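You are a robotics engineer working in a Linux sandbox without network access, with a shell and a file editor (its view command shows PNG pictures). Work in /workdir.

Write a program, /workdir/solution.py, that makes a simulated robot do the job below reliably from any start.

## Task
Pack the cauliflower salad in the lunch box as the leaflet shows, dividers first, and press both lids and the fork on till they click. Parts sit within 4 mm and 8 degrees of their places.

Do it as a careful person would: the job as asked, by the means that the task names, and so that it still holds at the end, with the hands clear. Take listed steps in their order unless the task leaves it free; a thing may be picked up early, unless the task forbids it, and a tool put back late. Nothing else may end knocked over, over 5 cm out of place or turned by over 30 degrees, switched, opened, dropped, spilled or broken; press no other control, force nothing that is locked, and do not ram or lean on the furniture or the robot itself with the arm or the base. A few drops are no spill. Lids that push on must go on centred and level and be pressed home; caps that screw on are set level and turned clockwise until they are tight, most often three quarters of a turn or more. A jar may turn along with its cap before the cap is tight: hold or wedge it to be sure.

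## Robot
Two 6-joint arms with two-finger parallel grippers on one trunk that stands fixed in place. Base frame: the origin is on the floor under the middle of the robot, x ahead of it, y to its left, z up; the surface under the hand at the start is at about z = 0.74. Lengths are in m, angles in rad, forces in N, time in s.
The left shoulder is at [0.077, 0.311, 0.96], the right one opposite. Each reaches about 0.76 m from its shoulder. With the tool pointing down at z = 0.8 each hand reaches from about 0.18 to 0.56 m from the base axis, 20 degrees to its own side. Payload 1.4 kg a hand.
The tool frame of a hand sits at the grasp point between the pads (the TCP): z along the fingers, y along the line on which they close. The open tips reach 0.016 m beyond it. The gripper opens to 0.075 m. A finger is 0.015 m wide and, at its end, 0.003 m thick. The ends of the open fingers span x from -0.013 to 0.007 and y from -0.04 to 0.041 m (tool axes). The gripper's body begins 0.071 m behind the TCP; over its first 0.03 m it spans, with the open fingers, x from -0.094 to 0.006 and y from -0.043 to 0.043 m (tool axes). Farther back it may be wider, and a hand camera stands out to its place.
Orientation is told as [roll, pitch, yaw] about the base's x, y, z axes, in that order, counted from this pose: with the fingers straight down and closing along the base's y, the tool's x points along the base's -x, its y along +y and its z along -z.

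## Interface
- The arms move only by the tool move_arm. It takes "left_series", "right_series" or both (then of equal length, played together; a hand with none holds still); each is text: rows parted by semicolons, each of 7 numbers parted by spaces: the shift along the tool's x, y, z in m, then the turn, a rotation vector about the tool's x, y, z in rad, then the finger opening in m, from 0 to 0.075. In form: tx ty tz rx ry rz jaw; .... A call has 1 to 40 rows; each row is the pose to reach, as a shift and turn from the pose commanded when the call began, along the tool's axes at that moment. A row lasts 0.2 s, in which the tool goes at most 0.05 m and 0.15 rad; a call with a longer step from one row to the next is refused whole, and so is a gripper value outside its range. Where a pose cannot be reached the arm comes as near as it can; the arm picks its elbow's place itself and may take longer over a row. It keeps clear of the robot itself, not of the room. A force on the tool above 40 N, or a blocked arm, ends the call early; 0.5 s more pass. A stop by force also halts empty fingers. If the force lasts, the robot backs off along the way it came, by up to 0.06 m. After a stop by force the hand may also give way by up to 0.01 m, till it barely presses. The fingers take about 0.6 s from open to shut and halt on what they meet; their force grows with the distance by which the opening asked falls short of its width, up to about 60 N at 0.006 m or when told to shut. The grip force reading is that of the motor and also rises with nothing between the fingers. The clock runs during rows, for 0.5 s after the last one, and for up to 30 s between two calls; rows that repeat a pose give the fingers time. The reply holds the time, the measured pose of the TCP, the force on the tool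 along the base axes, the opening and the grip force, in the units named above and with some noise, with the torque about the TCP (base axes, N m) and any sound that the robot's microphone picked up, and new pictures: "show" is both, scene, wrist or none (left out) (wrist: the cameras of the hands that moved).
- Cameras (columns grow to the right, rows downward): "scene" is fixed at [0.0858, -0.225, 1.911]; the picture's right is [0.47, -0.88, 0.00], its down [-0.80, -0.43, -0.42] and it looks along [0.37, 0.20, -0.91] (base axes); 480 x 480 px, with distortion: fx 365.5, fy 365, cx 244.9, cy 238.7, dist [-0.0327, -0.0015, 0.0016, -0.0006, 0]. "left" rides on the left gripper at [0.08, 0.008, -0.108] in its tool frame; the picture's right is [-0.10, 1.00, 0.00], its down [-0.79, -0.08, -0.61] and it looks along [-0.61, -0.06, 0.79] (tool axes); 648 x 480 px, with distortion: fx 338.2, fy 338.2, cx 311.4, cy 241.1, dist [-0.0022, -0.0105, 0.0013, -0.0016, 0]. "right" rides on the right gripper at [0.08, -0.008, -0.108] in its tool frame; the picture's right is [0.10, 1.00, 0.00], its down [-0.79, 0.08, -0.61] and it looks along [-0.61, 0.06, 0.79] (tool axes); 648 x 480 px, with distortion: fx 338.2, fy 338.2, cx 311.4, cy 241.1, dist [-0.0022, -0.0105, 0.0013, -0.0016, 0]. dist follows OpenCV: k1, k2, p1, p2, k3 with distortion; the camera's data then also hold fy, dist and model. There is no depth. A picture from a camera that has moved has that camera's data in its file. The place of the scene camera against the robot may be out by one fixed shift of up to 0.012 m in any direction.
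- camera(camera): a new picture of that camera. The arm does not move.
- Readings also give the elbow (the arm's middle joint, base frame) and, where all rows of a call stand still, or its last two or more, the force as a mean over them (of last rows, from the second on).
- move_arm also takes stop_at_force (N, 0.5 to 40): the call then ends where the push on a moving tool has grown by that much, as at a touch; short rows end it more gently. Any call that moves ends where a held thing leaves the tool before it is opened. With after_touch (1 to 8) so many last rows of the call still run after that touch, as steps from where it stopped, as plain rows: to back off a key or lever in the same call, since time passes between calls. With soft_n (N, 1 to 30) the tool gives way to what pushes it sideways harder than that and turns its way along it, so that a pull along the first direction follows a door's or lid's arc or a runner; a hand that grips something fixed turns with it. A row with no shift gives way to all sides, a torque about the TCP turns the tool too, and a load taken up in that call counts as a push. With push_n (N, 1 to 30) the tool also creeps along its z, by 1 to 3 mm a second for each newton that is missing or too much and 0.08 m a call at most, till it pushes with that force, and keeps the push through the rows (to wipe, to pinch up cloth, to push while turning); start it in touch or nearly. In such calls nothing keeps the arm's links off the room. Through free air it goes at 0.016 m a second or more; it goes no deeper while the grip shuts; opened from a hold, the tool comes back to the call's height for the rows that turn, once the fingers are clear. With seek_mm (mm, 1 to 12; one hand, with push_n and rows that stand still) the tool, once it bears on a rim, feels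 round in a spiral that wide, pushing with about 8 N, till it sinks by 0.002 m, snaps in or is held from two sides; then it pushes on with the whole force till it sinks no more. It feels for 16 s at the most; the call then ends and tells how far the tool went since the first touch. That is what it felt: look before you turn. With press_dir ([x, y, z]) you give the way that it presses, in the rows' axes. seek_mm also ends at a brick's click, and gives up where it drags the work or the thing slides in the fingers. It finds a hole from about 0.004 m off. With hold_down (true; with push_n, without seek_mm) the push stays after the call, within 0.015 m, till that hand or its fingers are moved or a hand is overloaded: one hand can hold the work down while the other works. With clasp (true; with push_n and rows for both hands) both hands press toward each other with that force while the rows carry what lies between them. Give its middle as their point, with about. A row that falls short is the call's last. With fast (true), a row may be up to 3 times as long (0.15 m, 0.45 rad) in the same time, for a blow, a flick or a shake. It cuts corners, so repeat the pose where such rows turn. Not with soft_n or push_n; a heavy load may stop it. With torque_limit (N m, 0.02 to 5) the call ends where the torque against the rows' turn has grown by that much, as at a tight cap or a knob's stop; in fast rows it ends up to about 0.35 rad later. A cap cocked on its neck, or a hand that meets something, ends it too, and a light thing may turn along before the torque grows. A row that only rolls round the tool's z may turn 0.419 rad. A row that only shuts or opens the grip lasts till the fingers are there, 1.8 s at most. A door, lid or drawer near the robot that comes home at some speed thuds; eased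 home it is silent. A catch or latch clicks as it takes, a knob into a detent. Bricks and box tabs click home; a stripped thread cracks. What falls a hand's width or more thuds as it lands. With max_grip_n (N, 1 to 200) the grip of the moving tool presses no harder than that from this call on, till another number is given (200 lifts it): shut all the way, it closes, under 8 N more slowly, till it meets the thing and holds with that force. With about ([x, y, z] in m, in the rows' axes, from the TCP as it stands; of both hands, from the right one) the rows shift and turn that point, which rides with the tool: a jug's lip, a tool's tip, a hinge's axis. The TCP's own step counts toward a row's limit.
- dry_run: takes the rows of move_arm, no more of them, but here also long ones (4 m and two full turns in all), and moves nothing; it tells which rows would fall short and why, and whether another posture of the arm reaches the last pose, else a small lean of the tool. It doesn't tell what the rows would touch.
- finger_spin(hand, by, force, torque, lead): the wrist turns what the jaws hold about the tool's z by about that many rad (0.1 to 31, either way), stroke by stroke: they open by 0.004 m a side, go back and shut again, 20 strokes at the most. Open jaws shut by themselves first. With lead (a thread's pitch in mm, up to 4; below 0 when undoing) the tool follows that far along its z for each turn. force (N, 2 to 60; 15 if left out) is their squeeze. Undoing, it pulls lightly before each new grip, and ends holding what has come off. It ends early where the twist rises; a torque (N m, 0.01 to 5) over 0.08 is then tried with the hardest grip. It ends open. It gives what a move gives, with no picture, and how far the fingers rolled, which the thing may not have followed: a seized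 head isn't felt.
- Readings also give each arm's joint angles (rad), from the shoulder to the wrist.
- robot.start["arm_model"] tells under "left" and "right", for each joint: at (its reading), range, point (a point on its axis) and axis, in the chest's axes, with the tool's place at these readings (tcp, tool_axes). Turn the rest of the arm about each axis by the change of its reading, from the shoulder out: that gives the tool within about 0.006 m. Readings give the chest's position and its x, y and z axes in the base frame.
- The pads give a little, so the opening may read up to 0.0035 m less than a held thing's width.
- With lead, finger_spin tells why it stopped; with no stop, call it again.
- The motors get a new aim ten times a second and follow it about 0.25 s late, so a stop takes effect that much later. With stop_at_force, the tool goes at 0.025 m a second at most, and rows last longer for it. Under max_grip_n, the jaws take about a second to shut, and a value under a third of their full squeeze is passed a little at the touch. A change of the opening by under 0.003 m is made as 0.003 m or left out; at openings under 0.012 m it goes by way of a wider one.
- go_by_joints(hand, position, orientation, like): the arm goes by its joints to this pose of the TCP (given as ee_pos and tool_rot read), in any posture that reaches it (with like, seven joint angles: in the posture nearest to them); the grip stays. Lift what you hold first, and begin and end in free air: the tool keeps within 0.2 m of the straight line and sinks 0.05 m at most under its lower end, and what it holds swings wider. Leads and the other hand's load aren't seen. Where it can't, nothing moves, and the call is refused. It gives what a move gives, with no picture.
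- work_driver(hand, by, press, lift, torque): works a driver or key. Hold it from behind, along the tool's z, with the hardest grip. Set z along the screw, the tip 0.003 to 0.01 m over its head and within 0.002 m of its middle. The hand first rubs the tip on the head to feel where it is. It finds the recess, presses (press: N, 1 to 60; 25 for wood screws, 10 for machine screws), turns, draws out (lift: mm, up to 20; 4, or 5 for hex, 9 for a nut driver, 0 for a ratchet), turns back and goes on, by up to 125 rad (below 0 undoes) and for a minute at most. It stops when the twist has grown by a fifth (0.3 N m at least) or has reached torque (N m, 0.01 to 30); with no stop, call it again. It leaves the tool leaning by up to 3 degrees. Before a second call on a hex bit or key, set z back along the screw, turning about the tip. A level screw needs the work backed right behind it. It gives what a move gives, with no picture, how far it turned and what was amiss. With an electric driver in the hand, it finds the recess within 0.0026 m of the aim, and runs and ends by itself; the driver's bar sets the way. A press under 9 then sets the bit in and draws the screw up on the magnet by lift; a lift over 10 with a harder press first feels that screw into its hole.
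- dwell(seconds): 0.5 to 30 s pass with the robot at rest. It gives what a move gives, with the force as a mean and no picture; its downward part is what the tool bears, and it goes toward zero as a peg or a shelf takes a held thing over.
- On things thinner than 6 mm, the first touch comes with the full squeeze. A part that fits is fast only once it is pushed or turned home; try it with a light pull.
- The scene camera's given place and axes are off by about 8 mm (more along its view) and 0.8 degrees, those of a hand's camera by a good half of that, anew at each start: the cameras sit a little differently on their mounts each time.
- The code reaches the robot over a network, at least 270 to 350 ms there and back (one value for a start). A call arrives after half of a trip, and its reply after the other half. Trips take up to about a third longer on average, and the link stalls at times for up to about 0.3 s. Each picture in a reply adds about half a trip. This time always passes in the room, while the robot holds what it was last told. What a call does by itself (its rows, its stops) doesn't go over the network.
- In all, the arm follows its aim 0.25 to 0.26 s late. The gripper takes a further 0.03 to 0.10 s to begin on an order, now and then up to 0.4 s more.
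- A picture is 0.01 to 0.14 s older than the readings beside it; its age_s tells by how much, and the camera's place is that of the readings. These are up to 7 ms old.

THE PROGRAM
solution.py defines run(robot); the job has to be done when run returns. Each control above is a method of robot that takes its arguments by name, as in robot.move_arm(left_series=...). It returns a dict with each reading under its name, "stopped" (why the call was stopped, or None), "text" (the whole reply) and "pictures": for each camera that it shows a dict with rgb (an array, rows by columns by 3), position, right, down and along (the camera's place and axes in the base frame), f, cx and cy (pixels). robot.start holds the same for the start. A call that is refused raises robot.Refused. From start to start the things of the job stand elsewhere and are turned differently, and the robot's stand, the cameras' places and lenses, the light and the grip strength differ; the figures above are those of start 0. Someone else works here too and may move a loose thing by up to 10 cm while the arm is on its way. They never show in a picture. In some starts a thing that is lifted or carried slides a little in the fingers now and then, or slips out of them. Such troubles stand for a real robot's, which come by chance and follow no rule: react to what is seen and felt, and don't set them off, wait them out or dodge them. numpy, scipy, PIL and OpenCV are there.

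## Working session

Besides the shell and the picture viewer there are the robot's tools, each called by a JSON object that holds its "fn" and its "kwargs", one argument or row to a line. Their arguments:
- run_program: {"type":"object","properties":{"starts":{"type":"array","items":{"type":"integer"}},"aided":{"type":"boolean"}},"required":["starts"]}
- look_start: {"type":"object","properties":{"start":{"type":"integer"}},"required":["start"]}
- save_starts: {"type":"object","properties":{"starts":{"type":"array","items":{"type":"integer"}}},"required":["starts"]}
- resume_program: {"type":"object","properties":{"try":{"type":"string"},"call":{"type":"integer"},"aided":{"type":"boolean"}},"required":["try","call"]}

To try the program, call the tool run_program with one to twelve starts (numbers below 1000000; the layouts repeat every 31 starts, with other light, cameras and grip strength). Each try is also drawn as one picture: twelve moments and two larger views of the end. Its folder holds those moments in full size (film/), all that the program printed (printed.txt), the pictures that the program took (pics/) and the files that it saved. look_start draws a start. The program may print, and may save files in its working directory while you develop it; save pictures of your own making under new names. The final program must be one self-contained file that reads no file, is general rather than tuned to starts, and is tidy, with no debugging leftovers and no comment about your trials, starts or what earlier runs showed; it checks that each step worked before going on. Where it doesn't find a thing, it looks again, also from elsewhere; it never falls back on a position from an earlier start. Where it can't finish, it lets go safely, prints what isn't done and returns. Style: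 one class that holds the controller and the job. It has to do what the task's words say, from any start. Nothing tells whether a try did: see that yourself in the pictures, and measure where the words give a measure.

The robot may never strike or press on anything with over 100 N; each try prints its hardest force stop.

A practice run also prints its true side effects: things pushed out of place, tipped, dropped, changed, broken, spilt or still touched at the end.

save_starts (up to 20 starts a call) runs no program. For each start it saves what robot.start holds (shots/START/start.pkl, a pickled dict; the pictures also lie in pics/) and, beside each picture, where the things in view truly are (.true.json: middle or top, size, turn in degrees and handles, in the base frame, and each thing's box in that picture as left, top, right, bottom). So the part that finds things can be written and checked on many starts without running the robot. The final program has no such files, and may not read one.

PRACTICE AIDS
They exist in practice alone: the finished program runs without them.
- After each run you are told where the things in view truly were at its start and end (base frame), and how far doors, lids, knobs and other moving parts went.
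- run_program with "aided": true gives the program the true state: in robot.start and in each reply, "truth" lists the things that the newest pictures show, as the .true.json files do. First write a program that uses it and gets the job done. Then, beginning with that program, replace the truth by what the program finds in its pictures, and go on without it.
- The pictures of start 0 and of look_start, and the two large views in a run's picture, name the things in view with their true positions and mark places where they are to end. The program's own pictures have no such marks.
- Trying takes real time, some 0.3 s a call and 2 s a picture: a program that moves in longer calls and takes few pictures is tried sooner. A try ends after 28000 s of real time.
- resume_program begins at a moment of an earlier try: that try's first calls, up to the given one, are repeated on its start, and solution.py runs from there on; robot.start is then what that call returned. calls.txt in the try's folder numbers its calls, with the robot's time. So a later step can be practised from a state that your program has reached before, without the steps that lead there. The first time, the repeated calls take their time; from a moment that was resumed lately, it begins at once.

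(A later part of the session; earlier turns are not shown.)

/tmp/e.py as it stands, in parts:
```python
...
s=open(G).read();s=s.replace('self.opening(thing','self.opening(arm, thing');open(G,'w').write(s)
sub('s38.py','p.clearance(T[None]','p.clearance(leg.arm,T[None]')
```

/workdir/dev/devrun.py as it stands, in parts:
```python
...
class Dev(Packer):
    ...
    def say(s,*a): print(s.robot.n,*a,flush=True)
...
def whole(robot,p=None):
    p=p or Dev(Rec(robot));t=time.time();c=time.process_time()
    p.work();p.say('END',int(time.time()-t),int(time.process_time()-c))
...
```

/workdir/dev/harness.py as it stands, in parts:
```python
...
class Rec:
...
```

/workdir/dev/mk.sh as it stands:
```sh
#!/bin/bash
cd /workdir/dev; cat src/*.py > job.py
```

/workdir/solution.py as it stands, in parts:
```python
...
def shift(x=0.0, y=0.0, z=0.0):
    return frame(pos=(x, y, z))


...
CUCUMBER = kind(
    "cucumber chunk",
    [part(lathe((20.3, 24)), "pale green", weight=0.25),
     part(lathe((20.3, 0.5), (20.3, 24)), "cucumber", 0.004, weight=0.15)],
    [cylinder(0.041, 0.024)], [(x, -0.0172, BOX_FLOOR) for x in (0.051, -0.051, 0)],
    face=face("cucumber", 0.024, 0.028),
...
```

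```bash
cd /workdir/dev; cat src/d_ctrl.py
```

```text
class Packer:
    """Drives the two arms and does the job."""

    def __init__(self, robot):
        self.robot = robot
        self.arms = [self.new_arm(side, robot.start) for side in ("left", "right")]
        self.left, self.right = self.arms
        self.box = None
        self.board = None
        self.room = ROBOT_BODY
        self.things = []
        self.refuted = []
        self.shunned = []
        self.sightings = []
        self.clicked = False

    # ------------------------------------------------------------------------------ moving

    @staticmethod
    def new_arm(side, reply):
        q, picture = read_joints(side, reply), reply["pictures"][side]
        axes = Rotation.from_matrix(np.c_[picture["right"], picture["down"], picture["along"]]).as_matrix()
        return Record(side=side, q=q, aim=q.copy(), lag=FRICTION_LAG.copy(), jaw=OPEN, width=OPEN, force=np.zeros(3),
                      mount=inverse(forward(side, q)) @ frame(axes, picture["position"]),
                      errors=USUAL_ERRORS.copy(), tips=None, greys=[],
                      parked=False, held=None, grip=None, slipped=False)

    def other(self, arm):
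        return self.left if arm is self.right else self.right

    @staticmethod
    def tool(arm):
        return true_tool(arm.side, arm.errors, arm.q)

    @staticmethod
    def joints(arm, tools):
        """The joint readings at which the tool truly has these poses."""
        q = backward(arm.side, inverse(stand_error(arm.side, arm.errors)) @ tools)
        return q - joint_errors(arm.errors, q - arm.errors[:6])

    def reach(self, arm, tools):
        """How far each pose keeps the joints from their limits; negative where it is out of reach."""
        q = self.joints(arm, tools)
        room = np.minimum(q + FRICTION_LAG[0] - JOINT_LOW, JOINT_HIGH - q - FRICTION_LAG[1])
        return np.nan_to_num(room.min(-1), nan=-1.0) - 0.02

    def play(self, arm, aims, jaws, **options):
        """Sends commanded joint angles as rows and takes in the reply. Tells why it stopped, if it did."""
        rows, last = [], arm.aim
        for aim, jaw in zip(aims, np.broadcast_to(jaws, len(aims))):
            step = offset(forward(arm.side, aim), forward(arm.side, last))
            count = int(max(length(step[:3]) / 0.045, length(step[3:]) / 0.135)) + 1
            rows += [(last + (aim - last) * k / count, jaw) for k in range(1, count + 1)]
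            last = aim
        for first in range(0, len(rows), 40):
            batch = rows[first:first + 40]
            steps = inverse(forward(arm.side, arm.aim)) @ forward(arm.side, np.array([aim for aim, _ in batch]))
            numbers = np.c_[offset(steps, np.eye(4)), [jaw for _, jaw in batch]]
            series = "; ".join(" ".join(f"{n:.6f}" for n in row) for row in numbers)
            reply = self.robot.move_arm(**{arm.side + "_series": series}, **options)
            arm.aim, arm.jaw = batch[-1]
            self.take_in(arm, reply)
            if reply["stopped"] or "out of reach" in reply["text"]:
                self.hold_still(arm)
                return reply["stopped"] or "out of reach"
        return None

    def hold_still(self, arm):
        """After a call that fell short, makes the arm's present pose, or one a little higher, the commanded one."""
        for back in (0, 0.02, 0.06):
            arm.aim = np.clip(arm.motor - (0, back, 0, 0, 0, 0), JOINT_LOW + 0.01 + back, JOINT_HIGH - 0.01 - back)
            pose = forward(arm.side, arm.aim)
            heading, lean, roll = angles_of(pose).tolist()
            try:
                self.robot.go_by_joints(hand=arm.side, position=pose[:3, 3].tolist(),
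                                        orientation=[roll, -lean, heading])
                break
            except self.robot.Refused:
                arm.aim = arm.motor
        self.take_in(arm, self.robot.dwell(seconds=0.5))

    def take_in(self, arm, reply):
        arm.motor = read_joints(arm.side, reply)
        arm.q = np.clip(arm.q, arm.motor - BACKLASH, arm.motor + BACKLASH)
        arm.width = reply[arm.side + "_gripper_width"]
        arm.force = np.array(reply.get(arm.side + "_mean force", reply[arm.side + "_ft_force"]))
        sounds = [row for row in reply["text"].split("\n") if row.startswith("heard")]
        self.clicked |= any("click" in sound or "snap" in sound for sound in sounds)
        if arm.held:
            pose = arm.held.pose = self.tool(arm) @ inverse(arm.grip)
            if arm.width < 0.4 * arm.held.kind.width:
                landing = min(pose[2, 3], TABLE + BOX_SIZE[2] * self.in_box(pose[:3, 3]))
                arm.held.pose = level(*pose[:2, 3], landing, yaw_of(pose))
                arm.held.sure, arm.held, arm.slipped = False, None, True

    def follow(self, arm, goals, **options):
        """Moves through joint angles, leading each joint by the lag that its friction causes."""
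        aims, anchor, way, run = [], arm.q, np.zeros(6), np.zeros(6)
        lead = np.clip(arm.aim - arm.q, *(0.8 * arm.lag))
        for goal in goals:
            step = np.where(np.abs(goal - anchor) > 0.0006, goal - anchor, 0)
            run = np.where(step * way < 0, 0, run) + step
            way = np.where(step == 0, way, np.sign(step))
            wanted = np.where(way == 0, lead, np.where(way > 0, arm.lag[1], arm.lag[0]))
            if not aims and np.abs(wanted - lead).max() > 0.01:
                aims.append(anchor + 0.1 * lead + 0.9 * wanted)
            lead, anchor = wanted, anchor + step
            aims.append(anchor + lead)
        stopped = self.play(arm, aims + aims[-1:] * 2, arm.jaw, **options)
        if not stopped:
            arm.q = np.where(np.abs(run) > 0.015, arm.motor - way * BACKLASH, arm.q)
        return stopped

    def drive(self, arm, path, **options):
        return self.follow(arm, self.joints(arm, path), **options)

    def fine_step(self, arm, goal, lever):
        """The best change of the joints toward a pose. A joint sticks and slips in a very small
        step, so each one either stays or makes a fair step, and the others make up for it."""
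        full = np.nan_to_num(self.joints(arm, goal) - arm.q) * (self.reach(arm, goal) > -0.1)
        rows = jacobian(arm.side, arm.q + full / 2) * np.array([1, 1, 0.6, lever, lever, lever])[:, None]
        best, best_cost = np.zeros(6), length(rows @ full)
        for moving in grid(*[(0, 1)] * 6)[1:].astype(bool):
            step = np.zeros(6)
            step[moving] = np.linalg.lstsq(rows[:, moving], rows @ full, rcond=None)[0]
            scatter = np.where(np.abs(step) < 0.015, 0.003, 0.0015) * moving
            cost = np.hypot(length(rows @ (full - step)), np.linalg.norm(rows * scatter))
            if cost < best_cost and np.abs(step[moving]).min() > 0.004:
                best, best_cost = step, cost
        return best

    def creep(self, arm, goal, lever=0.07, free=True, **options):
        """A short, exact move at a steady pace; lever weighs turns against shifts. In free air it
        also learns the joints' lags. Tells whether anything was left to do; after a slip nothing is."""
        step = self.fine_step(arm, goal, lever)
        if arm.slipped or not step.any():
            return False
        count = int(np.abs(step).max() / 0.014) + 1
        stopped = self.follow(arm, arm.q + step * np.arange(1, count + 1)[:, None] / count, **options)
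        if free and not stopped and not self.held_up(arm, goal):
            for joint in np.nonzero(step)[0]:
                way, gain = int(step[joint] > 0), 0.6 if abs(step[joint]) > 0.015 else 0.25
                arm.lag[way, joint] += gain * np.clip(arm.aim[joint] - arm.q[joint] - arm.lag[way, joint], -0.01, 0.01)
            arm.lag = FRICTION_LAG * np.clip(arm.lag / FRICTION_LAG, 0.4, 2.0)
        return True

    def held_up(self, arm, goal):
        """Whether the tool has stayed higher above a pose than the joints' friction can explain."""
        return self.tool(arm)[2, 3] > goal[2, 3] + 0.009

    def settle(self, arm, goal, lever=0.07, free=True):
        """Creeps till the tool is as near to the pose as it gets. Tells whether it moved at all."""
        steps = 0
        while steps < 4 and self.creep(arm, goal, lever, free):
            steps += 1
        return steps > 0

    def set_jaw(self, arm, jaw, **options):
        self.play(arm, [arm.aim] * 3, np.clip(jaw, 0, OPEN), **options)

    # ------------------------------------------------------------------------------ keeping clear

    def solids(self, skip, shape):
        return [block for thing in self.things if thing is not skip
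                for block in carried(thing.pose, getattr(thing.kind, shape))]

    def obstacles(self, skip=None):
        box = [] if self.box is None else carried(self.box, BOX_WALLS + BOX_RIBS)
        return self.room + box + self.solids(skip, "bodies")

    def screens(self, skip=None):
        return self.room + carried(self.box, BOX_WALLS + BOX_RIBS + BOX_SOCKETS) + self.solids(skip, "screens")

    @staticmethod
    def clearance(arm, tools, points, blocks, most=0.05):
        """For each tool pose the least distance of the wrist and of these points of the hand from
        the table and the solids. What is far from the fingers is less surely placed."""
        motor = wrist_motor(arm.side, tools)
        world = np.concatenate([apply(tools, points), motor], -2)
        doubt = np.r_[0.004 * ramp(-points[:, 2], 0.03, 0.06), np.full(motor.shape[-2], 0.007)]
        least = np.minimum(world[..., 2] - TABLE, nearest(world, blocks, most + 0.007))
        return np.minimum((least - doubt).min(-1), most)

    @staticmethod
    def bulk(arm):
        """Points on the hand and its load, in the tool frame."""
        points = hand_points(max(arm.width, 0.02))
        return np.vstack([points, apply(inverse(arm.grip), arm.held.kind.edges)]) if arm.held else points

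    def stretch(self, arm, start, end):
        """Tool poses from start to end: on a line, or by the joints where that is out of reach
        and nothing can spill."""
        step, turn = (0.02, 0.07) if arm.held else (0.03, 0.09)
        path, (a, b) = line(start, end, step, turn), self.joints(arm, np.array([start, end]))
        may_tilt = not (arm.held and arm.held.kind.spills)
        if self.reach(arm, path).min() < -0.015 and np.isfinite(b - a).all() and may_tilt:
            share = eased(max(len(path) / 1.25, np.abs(b - a).max() / turn))
            return true_tool(arm.side, arm.errors, a + share * (b - a))
        return path

    def route(self, arm, goal, margin):
        """Tool poses to the goal that keep the hand and its load clear, by way of two corners if need be."""
        start, points, blocks = self.tool(arm), self.bulk(arm), self.obstacles(arm.held)
        ends = np.array([start, goal])
        spare = self.clearance(arm, ends, points, blocks) - 0.002
        detours = [[]]
        for back, rise in sorted(grid([0, 0.04, 0.08, 0.13, 0.2], [0, 0.03, 0.07]), key=length)[1:]:
            top, front = max(start[2, 3], goal[2, 3]) + rise, max(start[0, 3], goal[0, 3]) - back
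            corners = [frame(end[:3, :3], (min(end[0, 3], front), end[1, 3], top)) for end in (start, goal)]
            detours += [corners, corners[:1], corners[1:]]
        best, best_room = None, -np.inf
        for corners in detours:
            stops = [start] + corners + [goal]
            path = np.vstack([self.stretch(arm, a, b) for a, b in zip(stops, stops[1:])])
            jump = np.abs(np.diff(self.joints(arm, path), axis=0)).max(initial=0)
            if self.reach(arm, path).min() < -0.015 or jump > 0.35:
                continue
            room = self.clearance(arm, path, points, blocks, margin + 0.005)
            need = np.minimum(margin, (spare + 0.15 * length(path[:, None, :3, 3] - ends[:, :3, 3])).min(1))
            if (room >= need).all():
                return path
            if (room >= np.minimum(need, need / 2)).all() and (room - need).min() > best_room:
                best, best_room = path, (room - need).min()
        return best

    def travel(self, arm, goal, margin=0.015):
        """Goes to a pose through free air, by way of the arm's own side if need be, and with the other
        arm out of the way. Tells whether it got there."""
        self.park(self.other(arm))
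        path = self.route(arm, goal, margin)
        if path is None and not arm.parked:
            self.park(arm)
            path = self.route(arm, goal, margin)
        arm.parked = arm.slipped = False
        return path is not None and not self.drive(arm, path)

    def park(self, arm):
        """Takes the arm back to its side; a load stays level."""
        sign = 1 if arm is self.left else -1
        for _ in range(3):
            if not arm.parked:
                lean, roll = angles_of(self.tool(arm))[1:] if arm.held else (0.25, 0.0)
                path = self.route(arm, frame(attitude(sign * 0.5, lean, roll), (0.31, sign * 0.46, 0.98)), 0.03)
                if path is None:
                    self.rise(arm, 0.03)
                else:
                    arm.parked = not self.drive(arm, path)

    @staticmethod
    def above(arm, tool, height, plumb=False):
        """Poses at these heights over a pose of the tool. Unless the way is to be plumb, empty fingers
        first slide in their own plane, past what is between them."""
        across = tool[:3, 1]
        slant = np.zeros(3) if arm.held or plumb else across * (1, 1, 0) * across[2] / (across[2] ** 2 - 1)
        return frame(pos=np.multiply.outer(height, UP) + np.multiply.outer(np.minimum(height, 0.025), slant)) @ tool

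    def rise(self, arm, height=HOVER, plumb=False):
        start = self.tool(arm)
        path = self.above(arm, start, line(start, raised(start, height), step=0.008)[:, 2, 3] - start[2, 3], plumb)
        path = path[np.logical_and.accumulate(self.reach(arm, path) > -0.02)]
        return len(path) > 0 and not self.drive(arm, path)

    # ------------------------------------------------------------------------------ looking

    def look(self, arm):
        """A picture from the arm's camera, with its colours balanced on the gripper's grey."""
        picture = self.robot.camera(camera=arm.side)["pictures"][arm.side]
        view = Record(arm=arm, q=arm.q, pose=self.camera_pose(arm, arm.errors, arm.q), colours={},
                      image=picture["rgb"].astype(np.float32), centre=np.array([picture["cx"], picture["cy"]]),
                      focal=np.array([picture["f"], picture.get("fy", picture["f"])]),
                      dist=np.array(picture.get("dist", np.zeros(5))))
        gripper = gripper_mask(view, true_mount(arm.mount, arm.errors), arm.width)
        view.gripper = np.float32(cv2.dilate(gripper, disc(10 if arm.tips is None else 2)))
        if len(arm.greys) < 20:
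            arm.greys.append(grey_of(view.image[cv2.erode(gripper, disc(20)) > 0]))
        gain = GRIPPER_GREY / np.mean(arm.greys, 0)
        view.ceiling = 255 * gain.min()
        view.image = np.float32(np.minimum(view.image * gain, view.ceiling))
        return view

    @staticmethod
    def camera_pose(arm, errors, q):
        return true_tool(arm.side, errors, q) @ true_mount(arm.mount, errors)

    def viewpoints(self, arm, target, ranges, margin, rolls=(0.0,), depression=0.33):
        """Free tool poses from which the target shows in the part of the picture that the gripper leaves free."""
        bearing = np.arctan2(*(target - SHOULDER[arm.side])[1::-1])
        headings, leans = bearing + np.arange(-1.2, 1.21, 0.2), np.arange(-0.15, 0.8, 0.15)
        heading, lean, roll, far = grid(headings, leans, rolls, ranges).T
        mount = true_mount(arm.mount, arm.errors)
        aim = mount[:3, 3] + far[:, None] * (mount[:3, :3] @ unit(np.array([0, -depression, 1])))
        rot = attitude(heading, lean, roll)
        tools = frame(rot, target - np.einsum("nij,nj->ni", rot, aim))
        tools = tools[self.reach(arm, tools) > 0.03]
        return tools[self.clearance(arm, tools, hand_points(OPEN), self.obstacles(), margin + 0.01) > margin]

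    def look_at(self, arm, target, far, lean, turn, margin=0.02):
        """Takes a picture of a place from about that far, with about that lean and turn of the hand."""
        tools = self.viewpoints(arm, target, far * np.array([1, 1.15, 1.35]), margin)
        heading = turn + 0.7 * np.arctan2(*(target - SHOULDER[arm.side])[1::-1])
        cost = [length((angles_of(tool)[:2] - (heading, lean)) * (0.5, 1))
                + 4 * abs(length((tool @ arm.mount)[:3, 3] - target) - far) for tool in tools]
        for index in np.argsort(cost)[:6]:
            if self.travel(arm, tools[index], margin):
                return self.look(arm)
        return None

    # ------------------------------------------------------------------------------ calibration

    def find_box(self, view):
        """The box by this view alone. At first sight its rings have to show which way round it stands."""
        best = None
        for guess in box_guesses(view):
            for turn in (0, np.pi) if self.box is None else (np.pi * (self.box[0, 0] < 0),):
                found = self.fit_box(view, guess @ level(0, 0, 0, turn))
                rings = fit([view], found.pose, BOX_RINGS, [1e-4] * 6, (3,))
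                if found.seen > 0.4 and found.share > (best.share if best else 0.75):
                    best = found if self.box is not None or rings.share > 0.7 and rings.visible > 12 else best
            if best and best.share > 0.87:
                break
        return best

    @staticmethod
    def fit_box(view, guess):
        spread = [0.02] * 3 + [0.07] * 3
        rough = fit([view], guess, [BOX_SHELL], spread, (60, 40, 25, 12, 6)).pose
        return fit([view], rough, [BOX_SHELL] + BOX_RINGS, spread, (5, 3, 3))

    def add_sighting(self, view, found):
        """Keeps where a camera saw the box, weighted by the fit and by the play of the joints. One
        that disagrees with the others shows that the box was moved, or else is thrown away."""
        play = jacobian(view.arm.side, view.q, found.pose[:3, 3]) * 0.0014
        weight = np.linalg.cholesky(np.linalg.inv(2 * np.linalg.inv(found.information) + play @ play.T)).T
        stay = self.sightings[-1].stay if self.sightings else 0
        sighting = Record(view=view, box=inverse(view.pose) @ found.pose, weight=weight, stay=stay, guess=found.pose)
        before = [arm.errors for arm in self.arms], self.box
        self.sightings.append(sighting)
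        for _ in self.sightings[-2:]:
            if self.solve_errors() < 6:
                return True
            (self.left.errors, self.right.errors), self.box = before
            sighting.stay += 1
        self.sightings.pop()
        return False

    def solve_errors(self):
        """Finds the arms' errors that agree with all sightings of the box, which may have been moved
        between stays, and with the fingertips' places in the pictures. Tells the last misfit."""
        size = len(USUAL_ERRORS)
        firsts = {sighting.stay: sighting.guess for sighting in self.sightings}

        def misfits(x):
            out, stays = [], x[2 * size:].reshape(-1, 3)
            boxes = frame(about(2, stays[:, 2]), np.c_[stays[:, :2], np.full(len(stays), TABLE)])
            for arm, errors in zip(self.arms, x[:2 * size].reshape(2, -1)):
                own = [s for s in self.sightings if s.view.arm is arm]
                out.append((errors - USUAL_ERRORS) / ERROR_SPREAD)
                if own:
                    cameras = self.camera_pose(arm, errors, np.array([s.view.q for s in own]))
                    gaps = offset(cameras @ np.array([s.box for s in own]), boxes[[s.stay for s in own]])
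                    for sighting, gap in zip(own, gaps):
                        sighting.misfit = sighting.weight @ gap
                        out.append(sighting.misfit)
                if arm.tips is not None:
                    tips = (FINGERTIP + (0, OPEN / 2, 0)) * np.array([[1, -1, 1], [1, 1, 1]])
                    pixels = lens(own[0].view, apply(inverse(true_mount(arm.mount, errors)), tips))
                    out.append((pixels - arm.tips).ravel() / 0.4)
            return np.concatenate(out)

        start = np.r_[self.left.errors, self.right.errors, np.ravel([(*p[:2, 3], yaw_of(p)) for p in firsts.values()])]
        result = least_squares(misfits, start, loss="soft_l1", f_scale=3, x_scale=0.01, ftol=1e-4, max_nfev=25)
        self.left.errors, self.right.errors = result.x[:2 * size].reshape(2, -1)
        self.box = level(*result.x[-3:-1], TABLE, result.x[-1])
        for sighting in self.sightings:
            sighting.view.pose = self.camera_pose(sighting.view.arm, sighting.view.arm.errors, sighting.view.q)
        return np.abs(self.sightings[-1].misfit).max()

    def calibrate(self, arm, count=12):
        """Looks at the box from postures that differ as much as they can."""
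        visited, views = [], []
        for _ in range(count + 6):
            margin = 0.06 if len(views) < 2 else 0.03
            tools = self.viewpoints(arm, self.box[:3, 3] + 0.025 * UP, (0.23, 0.27, 0.32), margin,
                                    (-0.45, -0.2, 0, 0.2, 0.45))
            q = self.joints(arm, tools)
            spread = length(q[:, None] - np.array(visited)).min(1) if views else -length(q - np.median(q, 0))
            if visited and not views:
                spread[length(q[:, None] - np.array(visited)).min(1) < 0.3] = -np.inf
            visited.append(q[spread.argmax()])
            if not self.travel(arm, tools[spread.argmax()], margin):
                continue
            view = self.look(arm)
            found = self.fit_box(view, self.box)
            if found.share < 0.75 or found.seen < 0.4:
                found = self.find_box(view)
            if found and self.add_sighting(view, found):
                views.append(view)
            if len(views) == count:
                break
        arm.tips = fingertip_pixels(views)
        self.solve_errors()

    def locate_box(self):
        """First sight of the box, and a cautious guess at the leaflet behind it."""
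        for y, lean in grid((-0.06, 0.06, -0.2), (0.3, 0.5, 0.12)):
            self.travel(self.right, frame(attitude(0.2, lean), (0.37, y, 1.0)))
            view = self.look(self.right)
            found = self.find_box(view)
            if found and self.add_sighting(view, found):
                (x, y), self.sightings = self.box[:2, 3], []
                self.room = ROBOT_BODY + [solid(frame(about(1, 0.15), (x + 0.15, y, TABLE)), (0.1, 2.0, 0.6)),
                                          solid(shift(x, y, TABLE), (1.0, 2.0, 0.05))]
                return
        raise RuntimeError("the lunch box was not found")
```

```bash
cd /workdir/dev; cat src/e_find.py; cat src/c_things.py
```

```text
    # ------------------------------------------------------------------------------ finding the things

    def find_board(self, views):
        """Finds the cutting board, and by it the table's edges, the leaflet and the wall."""
        x, y = self.box[:2, 3]
        for guess in patches(views, BOARD_FACE, (x - 0.02, y + 0.24), (x + 0.15, y + 0.45), 2):
            found = fit(views, guess, [BOARD_TOP], [0.02, 0.02, 0.002, 0.003, 0.003, 0.02], (40, 25, 12, 6, 4))
            if found.share > 0.5:
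                self.board = level(*found.pose[:2, 3], TABLE, yaw_of(found.pose))
                self.room = ROBOT_BODY + carried(self.board, [BOARD, LEAFLET, WALL])
                return True
        return False

    def ground(self, points):
        """The height of what is under points, and their distance from the step at the board's edge."""
        step = distance(points * (1, 1, 0), solid(shift(z=-1 - TABLE) @ self.board, (*2 * BOARD.half[:2], 2)))
        return TABLE + np.where(step < 0, 2 * BOARD.half[2], BOX_FLOOR * self.in_box(points)), np.abs(step)

    def in_box(self, points, margin=0.0):
        return (np.abs((points - self.box[:3, 3]) @ self.box[:3, :2]) < np.array(BOX_SIZE[:2]) / 2 + margin).all(-1)

    def covered(self):
        """Whether the lid lies loose on the box and hides it."""
        return any(not lid.fast and self.in_box(lid.pose[:3, 3], 0.05) and not any(lid is arm.held for arm in self.arms)
                   for lid in self.of_kind(BOX_LID))

    @staticmethod
    def match(kind, guess, views, spread, widths, screens, spots=None):
        """Fits a thing to the views and scores the fit by its outline and by the colours of so many
        spots, or leniently by the first."""
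        found = fit(views[:4], guess, kind.parts, spread, widths, screens)
        if kind is POT_LID:
            sides = sorted(found.pose @ rolled(kind.height, 0, np.pi), key=tilt_of)
            found.pose = sides[1] if hollow(views[:4], sides[0]) else sides[0]
        fills = [filling(views, found.pose, area, screens, not spots) for area in kind.inside[:spots or 1]]
        found.fills = fills
        found.score = found.share * float(ramp(found.seen, 0.1, 0.3)) * np.prod(fills)
        found.sure = found.score > 0.5 and min(fills) > 0.85 and tilt_of(found.pose) < 0.06
        return found

    def examine(self, kind, guess, views, screens, lift=0.0):
        """Fits a thing near a rough pose, in each of the ways in which it may lie there, on the ground or
        on something that lifts it."""
        middle = apply(guess, UP[None] * kind.height / 2)[0]
        views = sorted([view for view in views if in_view(view, middle + UP * kind.height / 2)],
                       key=lambda view: length(view.pose[:3, 3] - middle))
        floor, step = self.ground(middle)
        upright = level(*middle[:2], guess[2, 3] if lift else floor + (0.005 if kind is DIVIDER else 0), yaw_of(guess))
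        firm, loose = (0.002, 0.003, 1.0), (0.005, 0.15, 0.94)      # spread in height and tilt, and credit
        tries = [(upright @ level(0, 0, 0, turn), *(loose if lift else firm))
                 for turn in ((0, np.pi) if kind is FORK else (0,))]
        if tilt_of(guess) > 0.06 or guess[2, 3] > upright[2, 3] + 0.004:
            tries.append((guess, *loose))
        at_edge = len(kind.turns) > 2 and step < 0.03
        if at_edge:
            outward = np.round(np.arctan2(*(middle - self.board[:3, 3])[1::-1]) / (np.pi / 2)) * np.pi / 2
            tries += [(level(*middle[:2], 2 * (TABLE + BOARD.half[2]) - floor), *firm),
                      (level(*middle[:2], TABLE + 0.006, outward) @ frame(about(1, 0.25)), 0.005, 0.2, 0.94)]
        spots = 1 if kind is CUCUMBER and self.in_box(middle) else len(kind.inside)     # its skin is too dark there
        finds = []

        def attempt(pose, rise, tilt, credit):
            spread = [0.01, 0.01, rise, tilt, tilt, max(1e-3 if len(kind.turns) > 2 else 0.1, tilt * (tilt > 0.1))]
            widths = (40, 25, 16, 10, 7, 6) if kind is BOX_LID and credit < 1 else (16, 10, 7, 6)
            found = self.match(kind, pose, views, spread, widths, screens, spots)
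            support = self.ground(apply(found.pose, ring(0.008, 0)))[0].max()
            found.score *= 0.6 if at_edge and credit == 1 and abs(found.pose[2, 3] - support) > 0.005 else credit
            finds.append(found)
            return found.score > 0.88

        if not any(attempt(*each) for each in tries):
            best = max(finds, key=lambda found: found.score).pose @ shift(z=kind.height / 2)
            for fall in kind.falls:
                pose = level(*best[:3, 3], yaw_of(best)) @ shift(z=-kind.height / 2) @ fall
                if attempt(pose, 0.003 + lift / 10, 0.15, 0.9) or max(found.score for found in finds) < 0.1:
                    break
        self.last_finds = finds
        return max(finds, key=lambda found: found.score)

    def detect(self, views, middle, extent, least):
        """Adds the missing things that the views show around a point. By the box they may lie on top of something."""
        low = np.maximum(middle[:2] - extent, self.board[:2, 3] + TABLE_LOW)
        high = np.minimum(middle[:2] + extent, self.board[:2, 3] + TABLE_HIGH)
        self.admit(self.candidates(views, low, high, 0.0), least)
        low, high = np.maximum(low, self.box[:2, 3] - (0.13, 0.17)), np.minimum(high, self.box[:2, 3] + (0.13, 0.17))
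        finds = [found for lift in (0.016, 0.032, 0.048, 0.064) for found in self.candidates(views, low, high, lift)]
        self.admit(finds, max(least, 0.45))

    def candidates(self, views, low, high, lift):
        """Fits of the missing kinds of things within these bounds. Those that have misled before count less."""
        screens, finds = self.screens(), []
        for kind in filter(self.missing, STEPS) if (high - low > 0.01).all() else ():
            for guess in patches(views, kind.face, low, high, len(kind.places) + 5, lift):
                if distance(guess[:3, 3] + 0.02 * UP, carried(self.board, [LEAFLET])[0]) > 0.01:
                    found = self.examine(kind, guess, views, screens, lift)
                    found.kind = kind
                    found.score *= 0.6 ** sum(other is kind and length(place - found.pose[:3, 3]) < 0.03
                                              for other, place in self.refuted)
                    finds.append(found)
        self.all_finds = finds
        return finds

    def admit(self, finds, least):
        """Takes the best of the fits for things, unless they lie within something else."""
        for found in sorted(finds, key=lambda found: (found.kind is not BOX_LID, -found.score)):
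            kind, foot = found.kind, found.pose[:3, 3]
            thing = Record(kind=kind, pose=found.pose, sure=found.sure, place=None, fast=False, doubted=False, tries=0)
            clash = (any(length(middle_of(thing) - middle_of(other)) < 0.025 for other in self.things)
                     or kind is DIVIDER and nearest(foot[None], self.solids(None, "bodies"), 0.01)[0] < 0
                     or kind is BOX_LID and self.in_box(foot, 0.06) and foot[2] < TABLE + 0.015)
            if found.score > least and not clash and self.missing(kind):
                self.things.append(thing)

    def of_kind(self, kind):
        return [thing for thing in self.things if thing.kind is kind]

    def missing(self, kind):
        return len(kind.places) - len(self.of_kind(kind))

    def survey(self):
        """Looks over the whole table, from other sides too as long as something is missing."""
        for turn, lean, ahead in ((0, 0.1, 0), (0.6, 0.25, 0.04), (-0.6, 0.0, -0.03)):
            views = []
            for arm, targets in ((self.left, ((-0.12, 0.1), (0.1, 0.2), (0.1, 0.44), (-0.1, 0.48), (-0.1, 0.27))),
                                 (self.right, ((0.06, -0.35), (-0.11, -0.3), (-0.13, -0.05), (0.02, -0.03)))):
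                for x, y in targets:
                    views.append(self.look_at(arm, self.box[:3, 3] + (x + ahead, y, 0), 0.28, lean, turn))
            views = [view for view in views if view]
            if self.board is not None or self.find_board(views):
                self.things = [thing for thing in self.things if thing.place is not None]
                self.detect(views, self.box[:3, 3], 1.0, 0.3)
                if not any(self.missing(kind) for kind in STEPS):
                    return
        if self.board is None:
            raise RuntimeError("the cutting board was not found")

    def follow_box(self, view):
        """Takes the box to be where this view shows it, with all that is in it. Tells whether it is shown."""
        if self.covered():
            return False
        guess = level(*self.box[:2, 3], TABLE, yaw_of(self.box))
        lid = next((thing for thing in self.of_kind(BOX_LID) if thing.fast), None)
        if view.arm.held and view.arm.held.kind is BOX_LID:
            view = cleared(view)
        slots = [FILLED_SLOTS[thing.place] for thing in self.of_kind(DIVIDER) if thing.fast]
        found = fit([view], guess, SHUT_BOX if lid else [BOX_SHELL] + BOX_RINGS + slots,
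                    [0.002, 0.002, 0.0008, 0.003, 0.003, 0.01], (14, 8, 4, 3), self.solids(lid, "screens"))
        self.last_box = found
        if found.share < 0.4 or found.visible < 24:
            return False
        self.move_box(found.pose)
        return True

    def move_box(self, pose):
        for thing in self.things:
            if self.in_box(middle_of(thing)) and not any(thing is arm.held for arm in self.arms):
                thing.pose = pose @ inverse(self.box) @ thing.pose
        self.box = pose

    def recover_box(self, arm):
        """Finds the box anew from farther off."""
        for turn, lean in ((0, 0.1), (0.5, 0.3), (-0.5, 0.0)):
            view = self.look_at(arm, self.box[:3, 3], 0.3, lean, turn)
            found = view and not self.follow_box(view) and self.find_box(view)
            if found:
                self.move_box(level(*found.pose[:2, 3], TABLE, yaw_of(found.pose)))
            if view and self.follow_box(view):
                return
        raise RuntimeError("the lunch box was lost from sight")

    def confirm(self, thing, views, tilt=0.003):
        """Corrects the pose of a thing by views that should show it. Tells whether they do."""
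        tilt = max(tilt, 0.05 * (tilt_of(thing.pose) > 0.06))
        spread = [0.006, 0.006, 0.0015 + 0.01 * tilt, tilt, tilt, 1e-3 if len(thing.kind.turns) > 2 else 0.05]
        found = self.match(thing.kind, thing.pose, views, spread, (20, 12, 6, 4), self.screens(thing))
        self.last_confirm = found
        if found.score > 0.25:
            thing.pose = found.pose
        return found.score > 0.25

    def look_around(self, point):
        """Close views of a place from three sides. In the box they are steep, and lined up on the box."""
        arm = min(self.arms, key=lambda arm: length(point - SHOULDER[arm.side]))
        boxed, views = self.in_box(point) and not self.covered(), []
        for turn, lean in ((-0.7, 0.1), (0.0, -0.1), (0.7, 0.1)) if boxed else ((-0.9, 0.6), (0.0, 0.1), (0.9, 0.6)):
            view = self.look_at(arm, point, 0.21, lean, turn)
            if view and (not boxed or self.follow_box(view)):
                view.box = self.box
                views.append(view)
        for view in views:
            view.pose = self.box @ inverse(view.box) @ view.pose
        if boxed and not views:
            self.recover_box(arm)
        return views

    def study(self, thing):
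        """Looks closely at a thing that was not seen well. If it is not plainly there, a better fit is
        sought around it, and if it is gone, over the whole table."""
        middle = middle_of(thing)
        views = self.look_around(middle)
        found = self.examine(thing.kind, thing.pose, views, self.screens(thing))
        self.things = [other for other in self.things if other is not thing]
        if found.score < 0.3 and thing.doubted:
            self.refuted.append((thing.kind, thing.pose[:3, 3]))
        if found.score < 0.7:
            self.detect(views, middle, 0.11, max(0.5, found.score + 0.1))
        if self.missing(thing.kind) and found.score > 0.3:
            thing.pose, thing.sure = found.pose, True
            self.things.append(thing)
            return
        if self.missing(thing.kind):
            self.survey()
        for other in self.of_kind(thing.kind):
            away = length(middle_of(other) - middle)
            if away < 0.06 and other.place is None:
                other.tries = max(other.tries, thing.tries)
            if away < 0.01:
                other.sure = other.doubted = True


# ---------------------------------------------------------------------------------- the things

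def ring(radius, z, x=0.0, y=0.0):
    around = np.linspace(0, 2 * np.pi, 40, endpoint=False)
    return np.c_[x + radius * np.cos(around), y + radius * np.sin(around), z + 0 * around]


def rounded(size, corner, z, inset=0.0):
    """A level rectangle with rounded corners."""
    arcs = ring(corner - inset, z)
    arcs[:, :2] += np.sign(arcs[:, :2] + 1e-9) * (np.array(size[:2]) / 2 - corner)
    return arcs


def lathe(*profile):
    """Corners of a round body from pairs of radius and height in mm."""
    return np.vstack([ring(radius / 1000, z / 1000) for radius, z in profile])


def prism(*layers):
    """Corners of a body that is mirrored in y, from lists of x, half width and z in mm."""
    return np.vstack([grid(xs, [-half, half], zs) for xs, half, zs in layers]) / 1000


def cylinder(diameter, height, foot=0.0):
    return solid(shift(z=foot), (diameter, diameter, height), diameter / 2)


def face(name, height, x, y=None):
    """The patch of colour by which a thing is first found: a disc, or a strip if it has two sizes."""
    return Record(colour=name, height=height, size=(x, y or x), corner=0.0 if y else x / 2)


BOX_SIZE = (0.162, 0.236, 0.05)
BOX_WALL = 0.003
BOX_FLOOR = 0.004
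BOX_SHELL = part(np.vstack([rounded(BOX_SIZE, 0.0074, z, inset) for z, inset in
                            ((0.001, 0.0025), (0.003, 0.001), (0.048, 0), (0.0493, 0.0005), (0.05, 0.0018))]),
                 "teal", 0.005, above=0.006)
BOX_WALLS = [solid(shift(x=s * (BOX_SIZE[0] - BOX_WALL) / 2), (BOX_WALL, *BOX_SIZE[1:])) for s in (1, -1)] + \
            [solid(shift(y=s * (BOX_SIZE[1] - BOX_WALL) / 2), (BOX_SIZE[0], BOX_WALL, BOX_SIZE[2])) for s in (1, -1)]
FAR_RING, NEAR_RING = (0.0386, -0.0811), (-0.0391, -0.0811)
BOX_RINGS = [part(np.vstack([ring(0.0244, z, *middle) for z in (0.005, 0.0117)]),
                  "not teal", 0.005, above=0.011, behind=BOX_WALLS)
             for middle in (FAR_RING, NEAR_RING)]
BOX_SOCKETS = [solid(shift(*middle), (0.0488, 0.0488, 0.0117), 0.0244) for middle in (FAR_RING, NEAR_RING)]
SLOTS = (0.0115, -0.046)
BOX_RIBS = [solid(shift(x, y), (0.006, 0.009, 0.044)) for x in (0.075, -0.075) for y in SLOTS]
PLATE = prism(([-77.5, 77.5], 1.5, [2, 42]), ([-75.5, 75.5], 0.9, [0, 44]))
PLATE_BODY = solid(np.eye(4), (0.155, 0.003, 0.044))
FILLED_SLOTS = [part(PLATE + (0, y, BOX_FLOOR), "white", 0.005, above=0.007, weight=0.35, behind=BOX_WALLS + BOX_RIBS)
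                for y in SLOTS]

# The workstation, from the middle of its cutting board.
BOARD = solid(np.eye(4), (0.232, 0.232, 0.008))
BOARD_TOP = part(prism(([-116, 116], 116, [7.5])), "white", 0.005)
BOARD_FACE = face("white", 0.008, 0.21, 0.21)
TABLE_LOW, TABLE_HIGH = np.array([-0.256, -0.9]), np.array([0.142, 0.224])
LEAFLET = solid(frame(about(1, 0.17), (0.054, -0.338, 0)) @ shift(x=0.05), (0.1, 0.428, 0.305))
WALL = solid(shift(0.199, 0, -0.1), (0.1, 3.0, 1.5))
ROBOT_BODY = [solid(shift(0.045, 0, 0.77), (0.26, 0.86, 0.092)), solid(shift(0.01, 0, 0.86), (0.2, 0.76, 1.0))]

PAD = np.array([-0.0015, 0.0, 0.008])       # where the fingers bear on a thing, in the tool frame
LEANS = np.arange(-0.39, 0.92, 0.13)
ROUND = np.arange(24) * np.pi / 12


def rolled(height, *angles):
    """Poses of a thing of this height that is rolled about its middle."""
    return shift(z=height / 2) @ frame(about(0, np.array(angles, float))) @ shift(z=-height / 2)


def toppled(tilt, height, middle):
    """Poses of a round thing that has fallen over; a point on its axis, at middle, then lies at this height."""
    return frame(about(2, ROUND[::3]) @ about(1, tilt), height * UP) @ shift(z=-middle)


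def holds(height, headings=(0.0,), leans=LEANS, rolls=(0.0,), offsets=(0.0,), sides=rolled(0, 0)):
    """Ways to grip a thing from these sides, as poses of the tool in the thing's frame, and their cost.
    Fingers that lean far aim a little short and low."""
    along, heading, lean, roll = grid(offsets, headings, leans, rolls).T
    rot = attitude(heading, lean, roll)
    aim = np.c_[along - 0.004 * ramp(lean, 0.65, 0.9), 0 * along, height - 0.009 * ramp(lean, 1.15, 1.55)]
    return Record(poses=(sides[:, None] @ frame(rot, aim - rot @ PAD)).reshape(-1, 4, 4),
                  cost=np.tile(np.abs(roll) + 20 * np.abs(along - offsets[0]), len(sides)))


def slack(radius, rolls=(0.0,), pitches=(0.0,), drops=(0.0,)):
    """Poses from which a flat-bottomed thing comes down on its place when it is let go, and their cost."""
    roll, pitch, drop = grid(rolls, pitches, drops).T
    edge = frame(pos=radius * unit(np.c_[pitch, -roll, 0 * roll]))
    tilt = frame(about(1, pitch) @ about(0, roll))
    return Record(poses=frame(pos=np.outer(drop, UP)) @ edge @ tilt @ inverse(edge),
                  cost=4 * np.hypot(roll, pitch) + 10 * (np.hypot(roll, pitch) > 1) + 90 * drop)


NO_SLACK = slack(0)
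PUSHES = holds(-0.003, headings=np.radians(range(0, 360, 5))).poses     # shut fingers, from the top of a thing


def kind(name, parts, bodies, places, **more):
    """What the program knows of one kind of thing.

    parts, held_parts: its outline, standing and in the fingers
    bodies, screens: the solids that keep the hand off, and that hide what is behind it
    places: x, y, z and yaw in the box's frame
    free: whether it stands at its place with nothing to guide or hold it
    spills: whether it has to be kept level
    face, inside: its first sign in the pictures, and points with the colour that they show
    turns: the yaws at which it looks the same
    falls: the poses in which it may lie when it has fallen over
    width, squeeze, holds, fallen_holds: how it is gripped
    shoves: how far the fingers may move it as they take it in the box
    slacks, table_slack: how it may be let go at each place, and on the table
    rest: how far above its place it is let go
    descent: the heights above that through which it sinks, from the one at which it is lined up
    nudges: the shifts with which it is offered, one for each try
    press: the opening and the point at which it is pressed home
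    """
    outer = np.vstack([piece.corners for piece in parts])
    edges = outer[::3]
    if len(outer) <= 60:
        edges = np.vstack([np.linspace(a, b, 6) for a in outer[::2] for b in outer[1::3]])
    usual = dict(held_parts=parts, screens=bodies, free=False, spills=False, turns=ROUND, falls=(), fallen_holds=None,
                 shoves=(0.0,), slacks=[NO_SLACK] * len(places), table_slack=NO_SLACK, rest=0.0, descent=(0.012, 0),
                 nudges=np.zeros((2, 2)), press=None)
    return Record(name=name, parts=parts, bodies=bodies, places=[level(*place) for place in places], edges=edges,
                  height=outer[:, 2].max(), **{**usual, **more})


FORK_HANDLE, FORK_HEAD = solid(shift(x=-0.0205), (0.1, 0.014, 0.012)), solid(shift(x=0.051), (0.04, 0.022, 0.003))
LID_CLIP = solid(shift(z=0.012), (0.025, 0.06, 0.017))
LID_FRAME = [solid(shift(x=s * 0.082), (0.014, 0.252, 0.012)) for s in (1, -1)] + \
            [solid(shift(y=s * 0.119), (0.178, 0.014, 0.012)) for s in (1, -1)]
RACK = solid(shift(z=-0.005), (0.09, 0.05, 0.018))

DIVIDER = kind(
    "divider",
    [part(PLATE, "white", 0.004, above=0.016, weight=0.4)],
    [PLATE_BODY], [(0, y, BOX_FLOOR) for y in SLOTS],
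    held_parts=[part(PLATE, "white", 0.004, weight=0.4)] +
               [part(prism(([x], 0.8, [z])), "white", 0.0008, behind=[PLATE_BODY])
                for x, z in grid((-77.5, 77.5), (2, 42))],
    face=face("white", 0.042, 0.14, 0.004), inside=[spot(prism((range(-70, 71, 10), 0, [25, 35])), "white")],
    width=0.003, squeeze=60, holds=holds(0.032, offsets=(-0.014, -0.028, -0.042)), turns=(0, np.pi),
    descent=(0.05, 0.043, 0.036, 0.029, 0.015, 0),
    nudges=np.array([(0, 0), (0, 0), (0, -1.5), (0, 1.5), (-2, 0), (2, 0),
                     (0, -3), (0, 3), (-3.5, 0), (3.5, 0)]) / 1000)
FLORET = kind(
    "floret",
    [part(lathe((16.8, 17), (18.8, 19.3), (19.5, 23), (18.4, 26.2), (11, 32), (7, 33.3)),
          "cream", weight=0.15, rough=0.001)],
    [cylinder(0.04, 0.028)], [(x, y, BOX_FLOOR) for x in (0.051, -0.051, 0) for y in (0.08925, 0.03925)],
    face=face("cream", 0.024, 0.028),
    inside=[spot(lathe((6, 24), (12, 22)), "cream"),
            spot(lathe((7, 2), (8, 6)), "stalk", -0.4, 0.6, behind=[cylinder(0.038, 0.011, foot=0.015)])],
    width=0.04, squeeze=5, holds=holds(0.022, rolls=(0, -0.1, 0.1, -0.2, 0.2, -0.45, 0.45)),
    fallen_holds=holds(0.022, (np.pi / 2,), (0.0,), (0, -0.2, 0.2, -0.45, 0.45),
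                       sides=rolled(0.044, *np.linspace(-2, 2, 31))),
    slacks=[slack(0.01, drops=(0, 0.005))] * 6, shoves=(0, 0.002, 0.004, 0.006, 0.009),
    table_slack=slack(0.01, rolls=(0, 1.1, -1.1)),
    free=True, rest=0.0015, falls=toppled(1.13, 0.0195, 0.02))
CUCUMBER = kind(
    "cucumber chunk",
    [part(lathe((20.3, 24)), "pale green", weight=0.25),
     part(lathe((20.3, 0.5), (20.3, 24)), "cucumber", 0.004, weight=0.15)],
    [cylinder(0.041, 0.024)], [(x, -0.0172, BOX_FLOOR) for x in (0.051, -0.051, 0)],
    face=face("cucumber", 0.024, 0.028),
    inside=[spot(lathe((14, 24)), "pale green", 0.05, 0.3, behind=[cylinder(0.042, 0.026)]),
            spot(lathe((20, 8), (20, 16)), "dark green", 0.05, 0.3, behind=[cylinder(0.042, 0.024)])],
    width=0.041, squeeze=6, holds=holds(0.022, leans=np.arange(-0.39, 1.6, 0.065)),
    slacks=[slack(0.02, rolls, drops=(0, 0.006, 0.012, 0.018)) for rolls in [(0, -0.1, 0.1, -0.19, 0.19)] * 2 + [(0,)]],
    table_slack=slack(0.02, pitches=(0, 0.2, 0.4, 0.6, 0.8)),
    free=True, rest=0.0015, falls=toppled(np.pi / 2, 0.0205, 0.0144))
CORN_CUP = kind(
    "corn cup",
    [part(lathe((19.4, 0.5), (26.8, 37.5), (26.3, 38.5)), "yellow", weight=0.25)],
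    [cylinder(0.053, 0.038)], [(*NEAR_RING, BOX_FLOOR)],
    face=face("yellow", 0.034, 0.04), inside=[spot(lathe((8, 34), (18, 34)), "yellow")],
    width=0.053, squeeze=6, holds=holds(0.037), spills=True)
POT = kind(
    "dressing pot",
    [part(lathe((20, 0.5), (22.4, 20), (22.4, 36.5)), "pot", above=0.012, weight=0.25)],
    [cylinder(0.045, 0.037)], [(*FAR_RING, BOX_FLOOR)],
    face=face("pale green", 0.035, 0.028),
    inside=[spot(lathe((12, 35)), "pale green", 0.05, 0.3), spot(lathe((22, 25)), "pot")],
    width=0.045, squeeze=6, holds=holds(0.033), spills=True)
POT_LID = kind(
    "dressing pot lid",
    [part(lathe((25.8, 0.3), (25.8, 11), (24.8, 12)), "green", weight=0.3)],
    [cylinder(0.052, 0.012)], [(*FAR_RING, 0.032)],
    face=face("green", 0.012, 0.04), inside=[spot(lathe((8, 12), (20, 12)), "green")],
    width=0.052, squeeze=8, holds=holds(0.0135, leans=np.arange(-0.39, 1.35, 0.13), sides=rolled(0.012, 0, np.pi)),
    table_slack=slack(0.026, pitches=(0, 0.2, -0.2, 0.4, -0.4, 1.15, -1.15), drops=(0, 0.025, 0.035, 0.045)),
    descent=(0.013, 0), press=(0.0, (0, 0, 0.012)),
    nudges=np.array([(0, 0), (2.5, 0), (-2.5, 0), (0, 2.5), (0, -2.5), (0, 0)]) / 1000)
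BOX_LID = kind(
    "lunch box lid",
    [part(prism(([-85, 85], 122, [0.3, 11.5])), "teal", 0.005, weight=0.5),
     part(prism(([-12.5, 12.5], 30, [13, 26.5]), ([-11, 11], 30, [29])), "teal", weight=0.3)],
    [solid(np.eye(4), (0.17, 0.244, 0.012)), LID_CLIP], [(0, 0, 0.041)], screens=LID_FRAME + [LID_CLIP],
    face=face("teal", 0.022, 0.018, 0.05), inside=[spot(grid([-0.008, 0, 0.008], [-0.02, 0, 0.02], [0.025]), "teal")],
    width=0.06, squeeze=30, holds=holds(0.026), turns=(0, np.pi), rest=0.001, press=(OPEN, (0, 0, 0.012)))
FORK = kind(
    "fork",
    [part(prism(([-70.5, 29.5], 7, [0, 11.7])), "orange", weight=0.3, behind=[FORK_HEAD]),
     part(prism(([29.5], 7, [0, 2.5]), ([41], 11.5, [0, 2.5]), ([70.5], 10.5, [0, 2])),
          "orange", weight=0.3, behind=[FORK_HANDLE])],
    [FORK_HANDLE, FORK_HEAD], [(0, -0.0057, 0.065, -np.pi / 2)],
    face=face("orange", 0.006, 0.13, 0.01), inside=[spot(prism((range(-65, 30, 6), 2, [8])), "orange")],
    falls=np.vstack([level(0, 0, 0, turn) @ rolled(0.0117, 0.45, -0.45, np.pi / 2, -np.pi / 2, np.pi)
                     for turn in (0, np.pi)]),
    width=0.014, squeeze=20, turns=(0,),
    holds=holds(0.0135, headings=(0, np.pi), offsets=(-0.055,), sides=rolled(0.0117, *ROUND[::6])),
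    slacks=[slack(0.007, rolls=(0, -0.07, 0.07, -0.14, 0.14, -0.21, 0.21))],
    table_slack=slack(0.007, rolls=(0, 0.5, -0.5, 0.68, -0.68, 2.2, -2.2), drops=(0, 0.004, 0.008, 0.012)),
    rest=0.001, descent=(0.01, 0), nudges=np.zeros((4, 2)), press=(0.0, (-0.006, 0, 0.012)))

SHUT_BOX = [Record(**{**vars(piece), "corners": apply(BOX_LID.places[0], piece.corners)}) for piece in BOX_LID.parts]
STEPS = (DIVIDER, FLORET, CUCUMBER, CORN_CUP, POT, POT_LID, BOX_LID, FORK)


def middle_of(thing):
    return apply(thing.pose, UP[None] * thing.kind.height / 2)[0]


def has_fallen(thing):
    return tilt_of(thing.pose) > 0.5


def top_of(thing):
    """The point over the middle of a thing's outline, at its greatest height."""
    points = apply(thing.pose, thing.kind.edges)
    return np.r_[points[:, :2].mean(0), points[:, 2].max()]
```

```bash
cd /workdir/dev; ./mk.sh; cp ../solution.py sol_clean045.py; cat >> devrun.py <<'EOF'
class Bias(Dev):
    """Practice only: sets the first cucumbers down off their places."""
    bias=None;active=False
    def seat(s,kind,index):
        p=super().seat(kind,index)
        if kind is CUCUMBER and s.active and s.bias and index in s.bias: p=p@shift(*s.bias[index])
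        return p
    def put(s,arm,spot,index):
        k=arm.held.kind;s.active=k is CUCUMBER and spot is None
        r=super().put(arm,spot,index)
        if s.active and r and s.bias and index in s.bias: s.say('*** BIAS',index,s.bias.pop(index))
        s.active=False
        return r
EOF
cat > sol_bias.py <<'EOF'
import sys; sys.path.insert(0,'/workdir/dev')
from devrun import *
def run(robot):
    p=Bias(Rec(robot))
    r=np.random.default_rng(int(abs(robot.start['left_ft_force'][0]*1000+robot.start['right_ft_force'][1]*77)))
    p.bias={int(r.integers(2)):(0,float(r.choice([-.0045,.0045])))}
    p.say('bias',p.bias)
    whole(robot,p)
EOF
cp sol_bias.py ../solution.py
```

```text
(no output)
```

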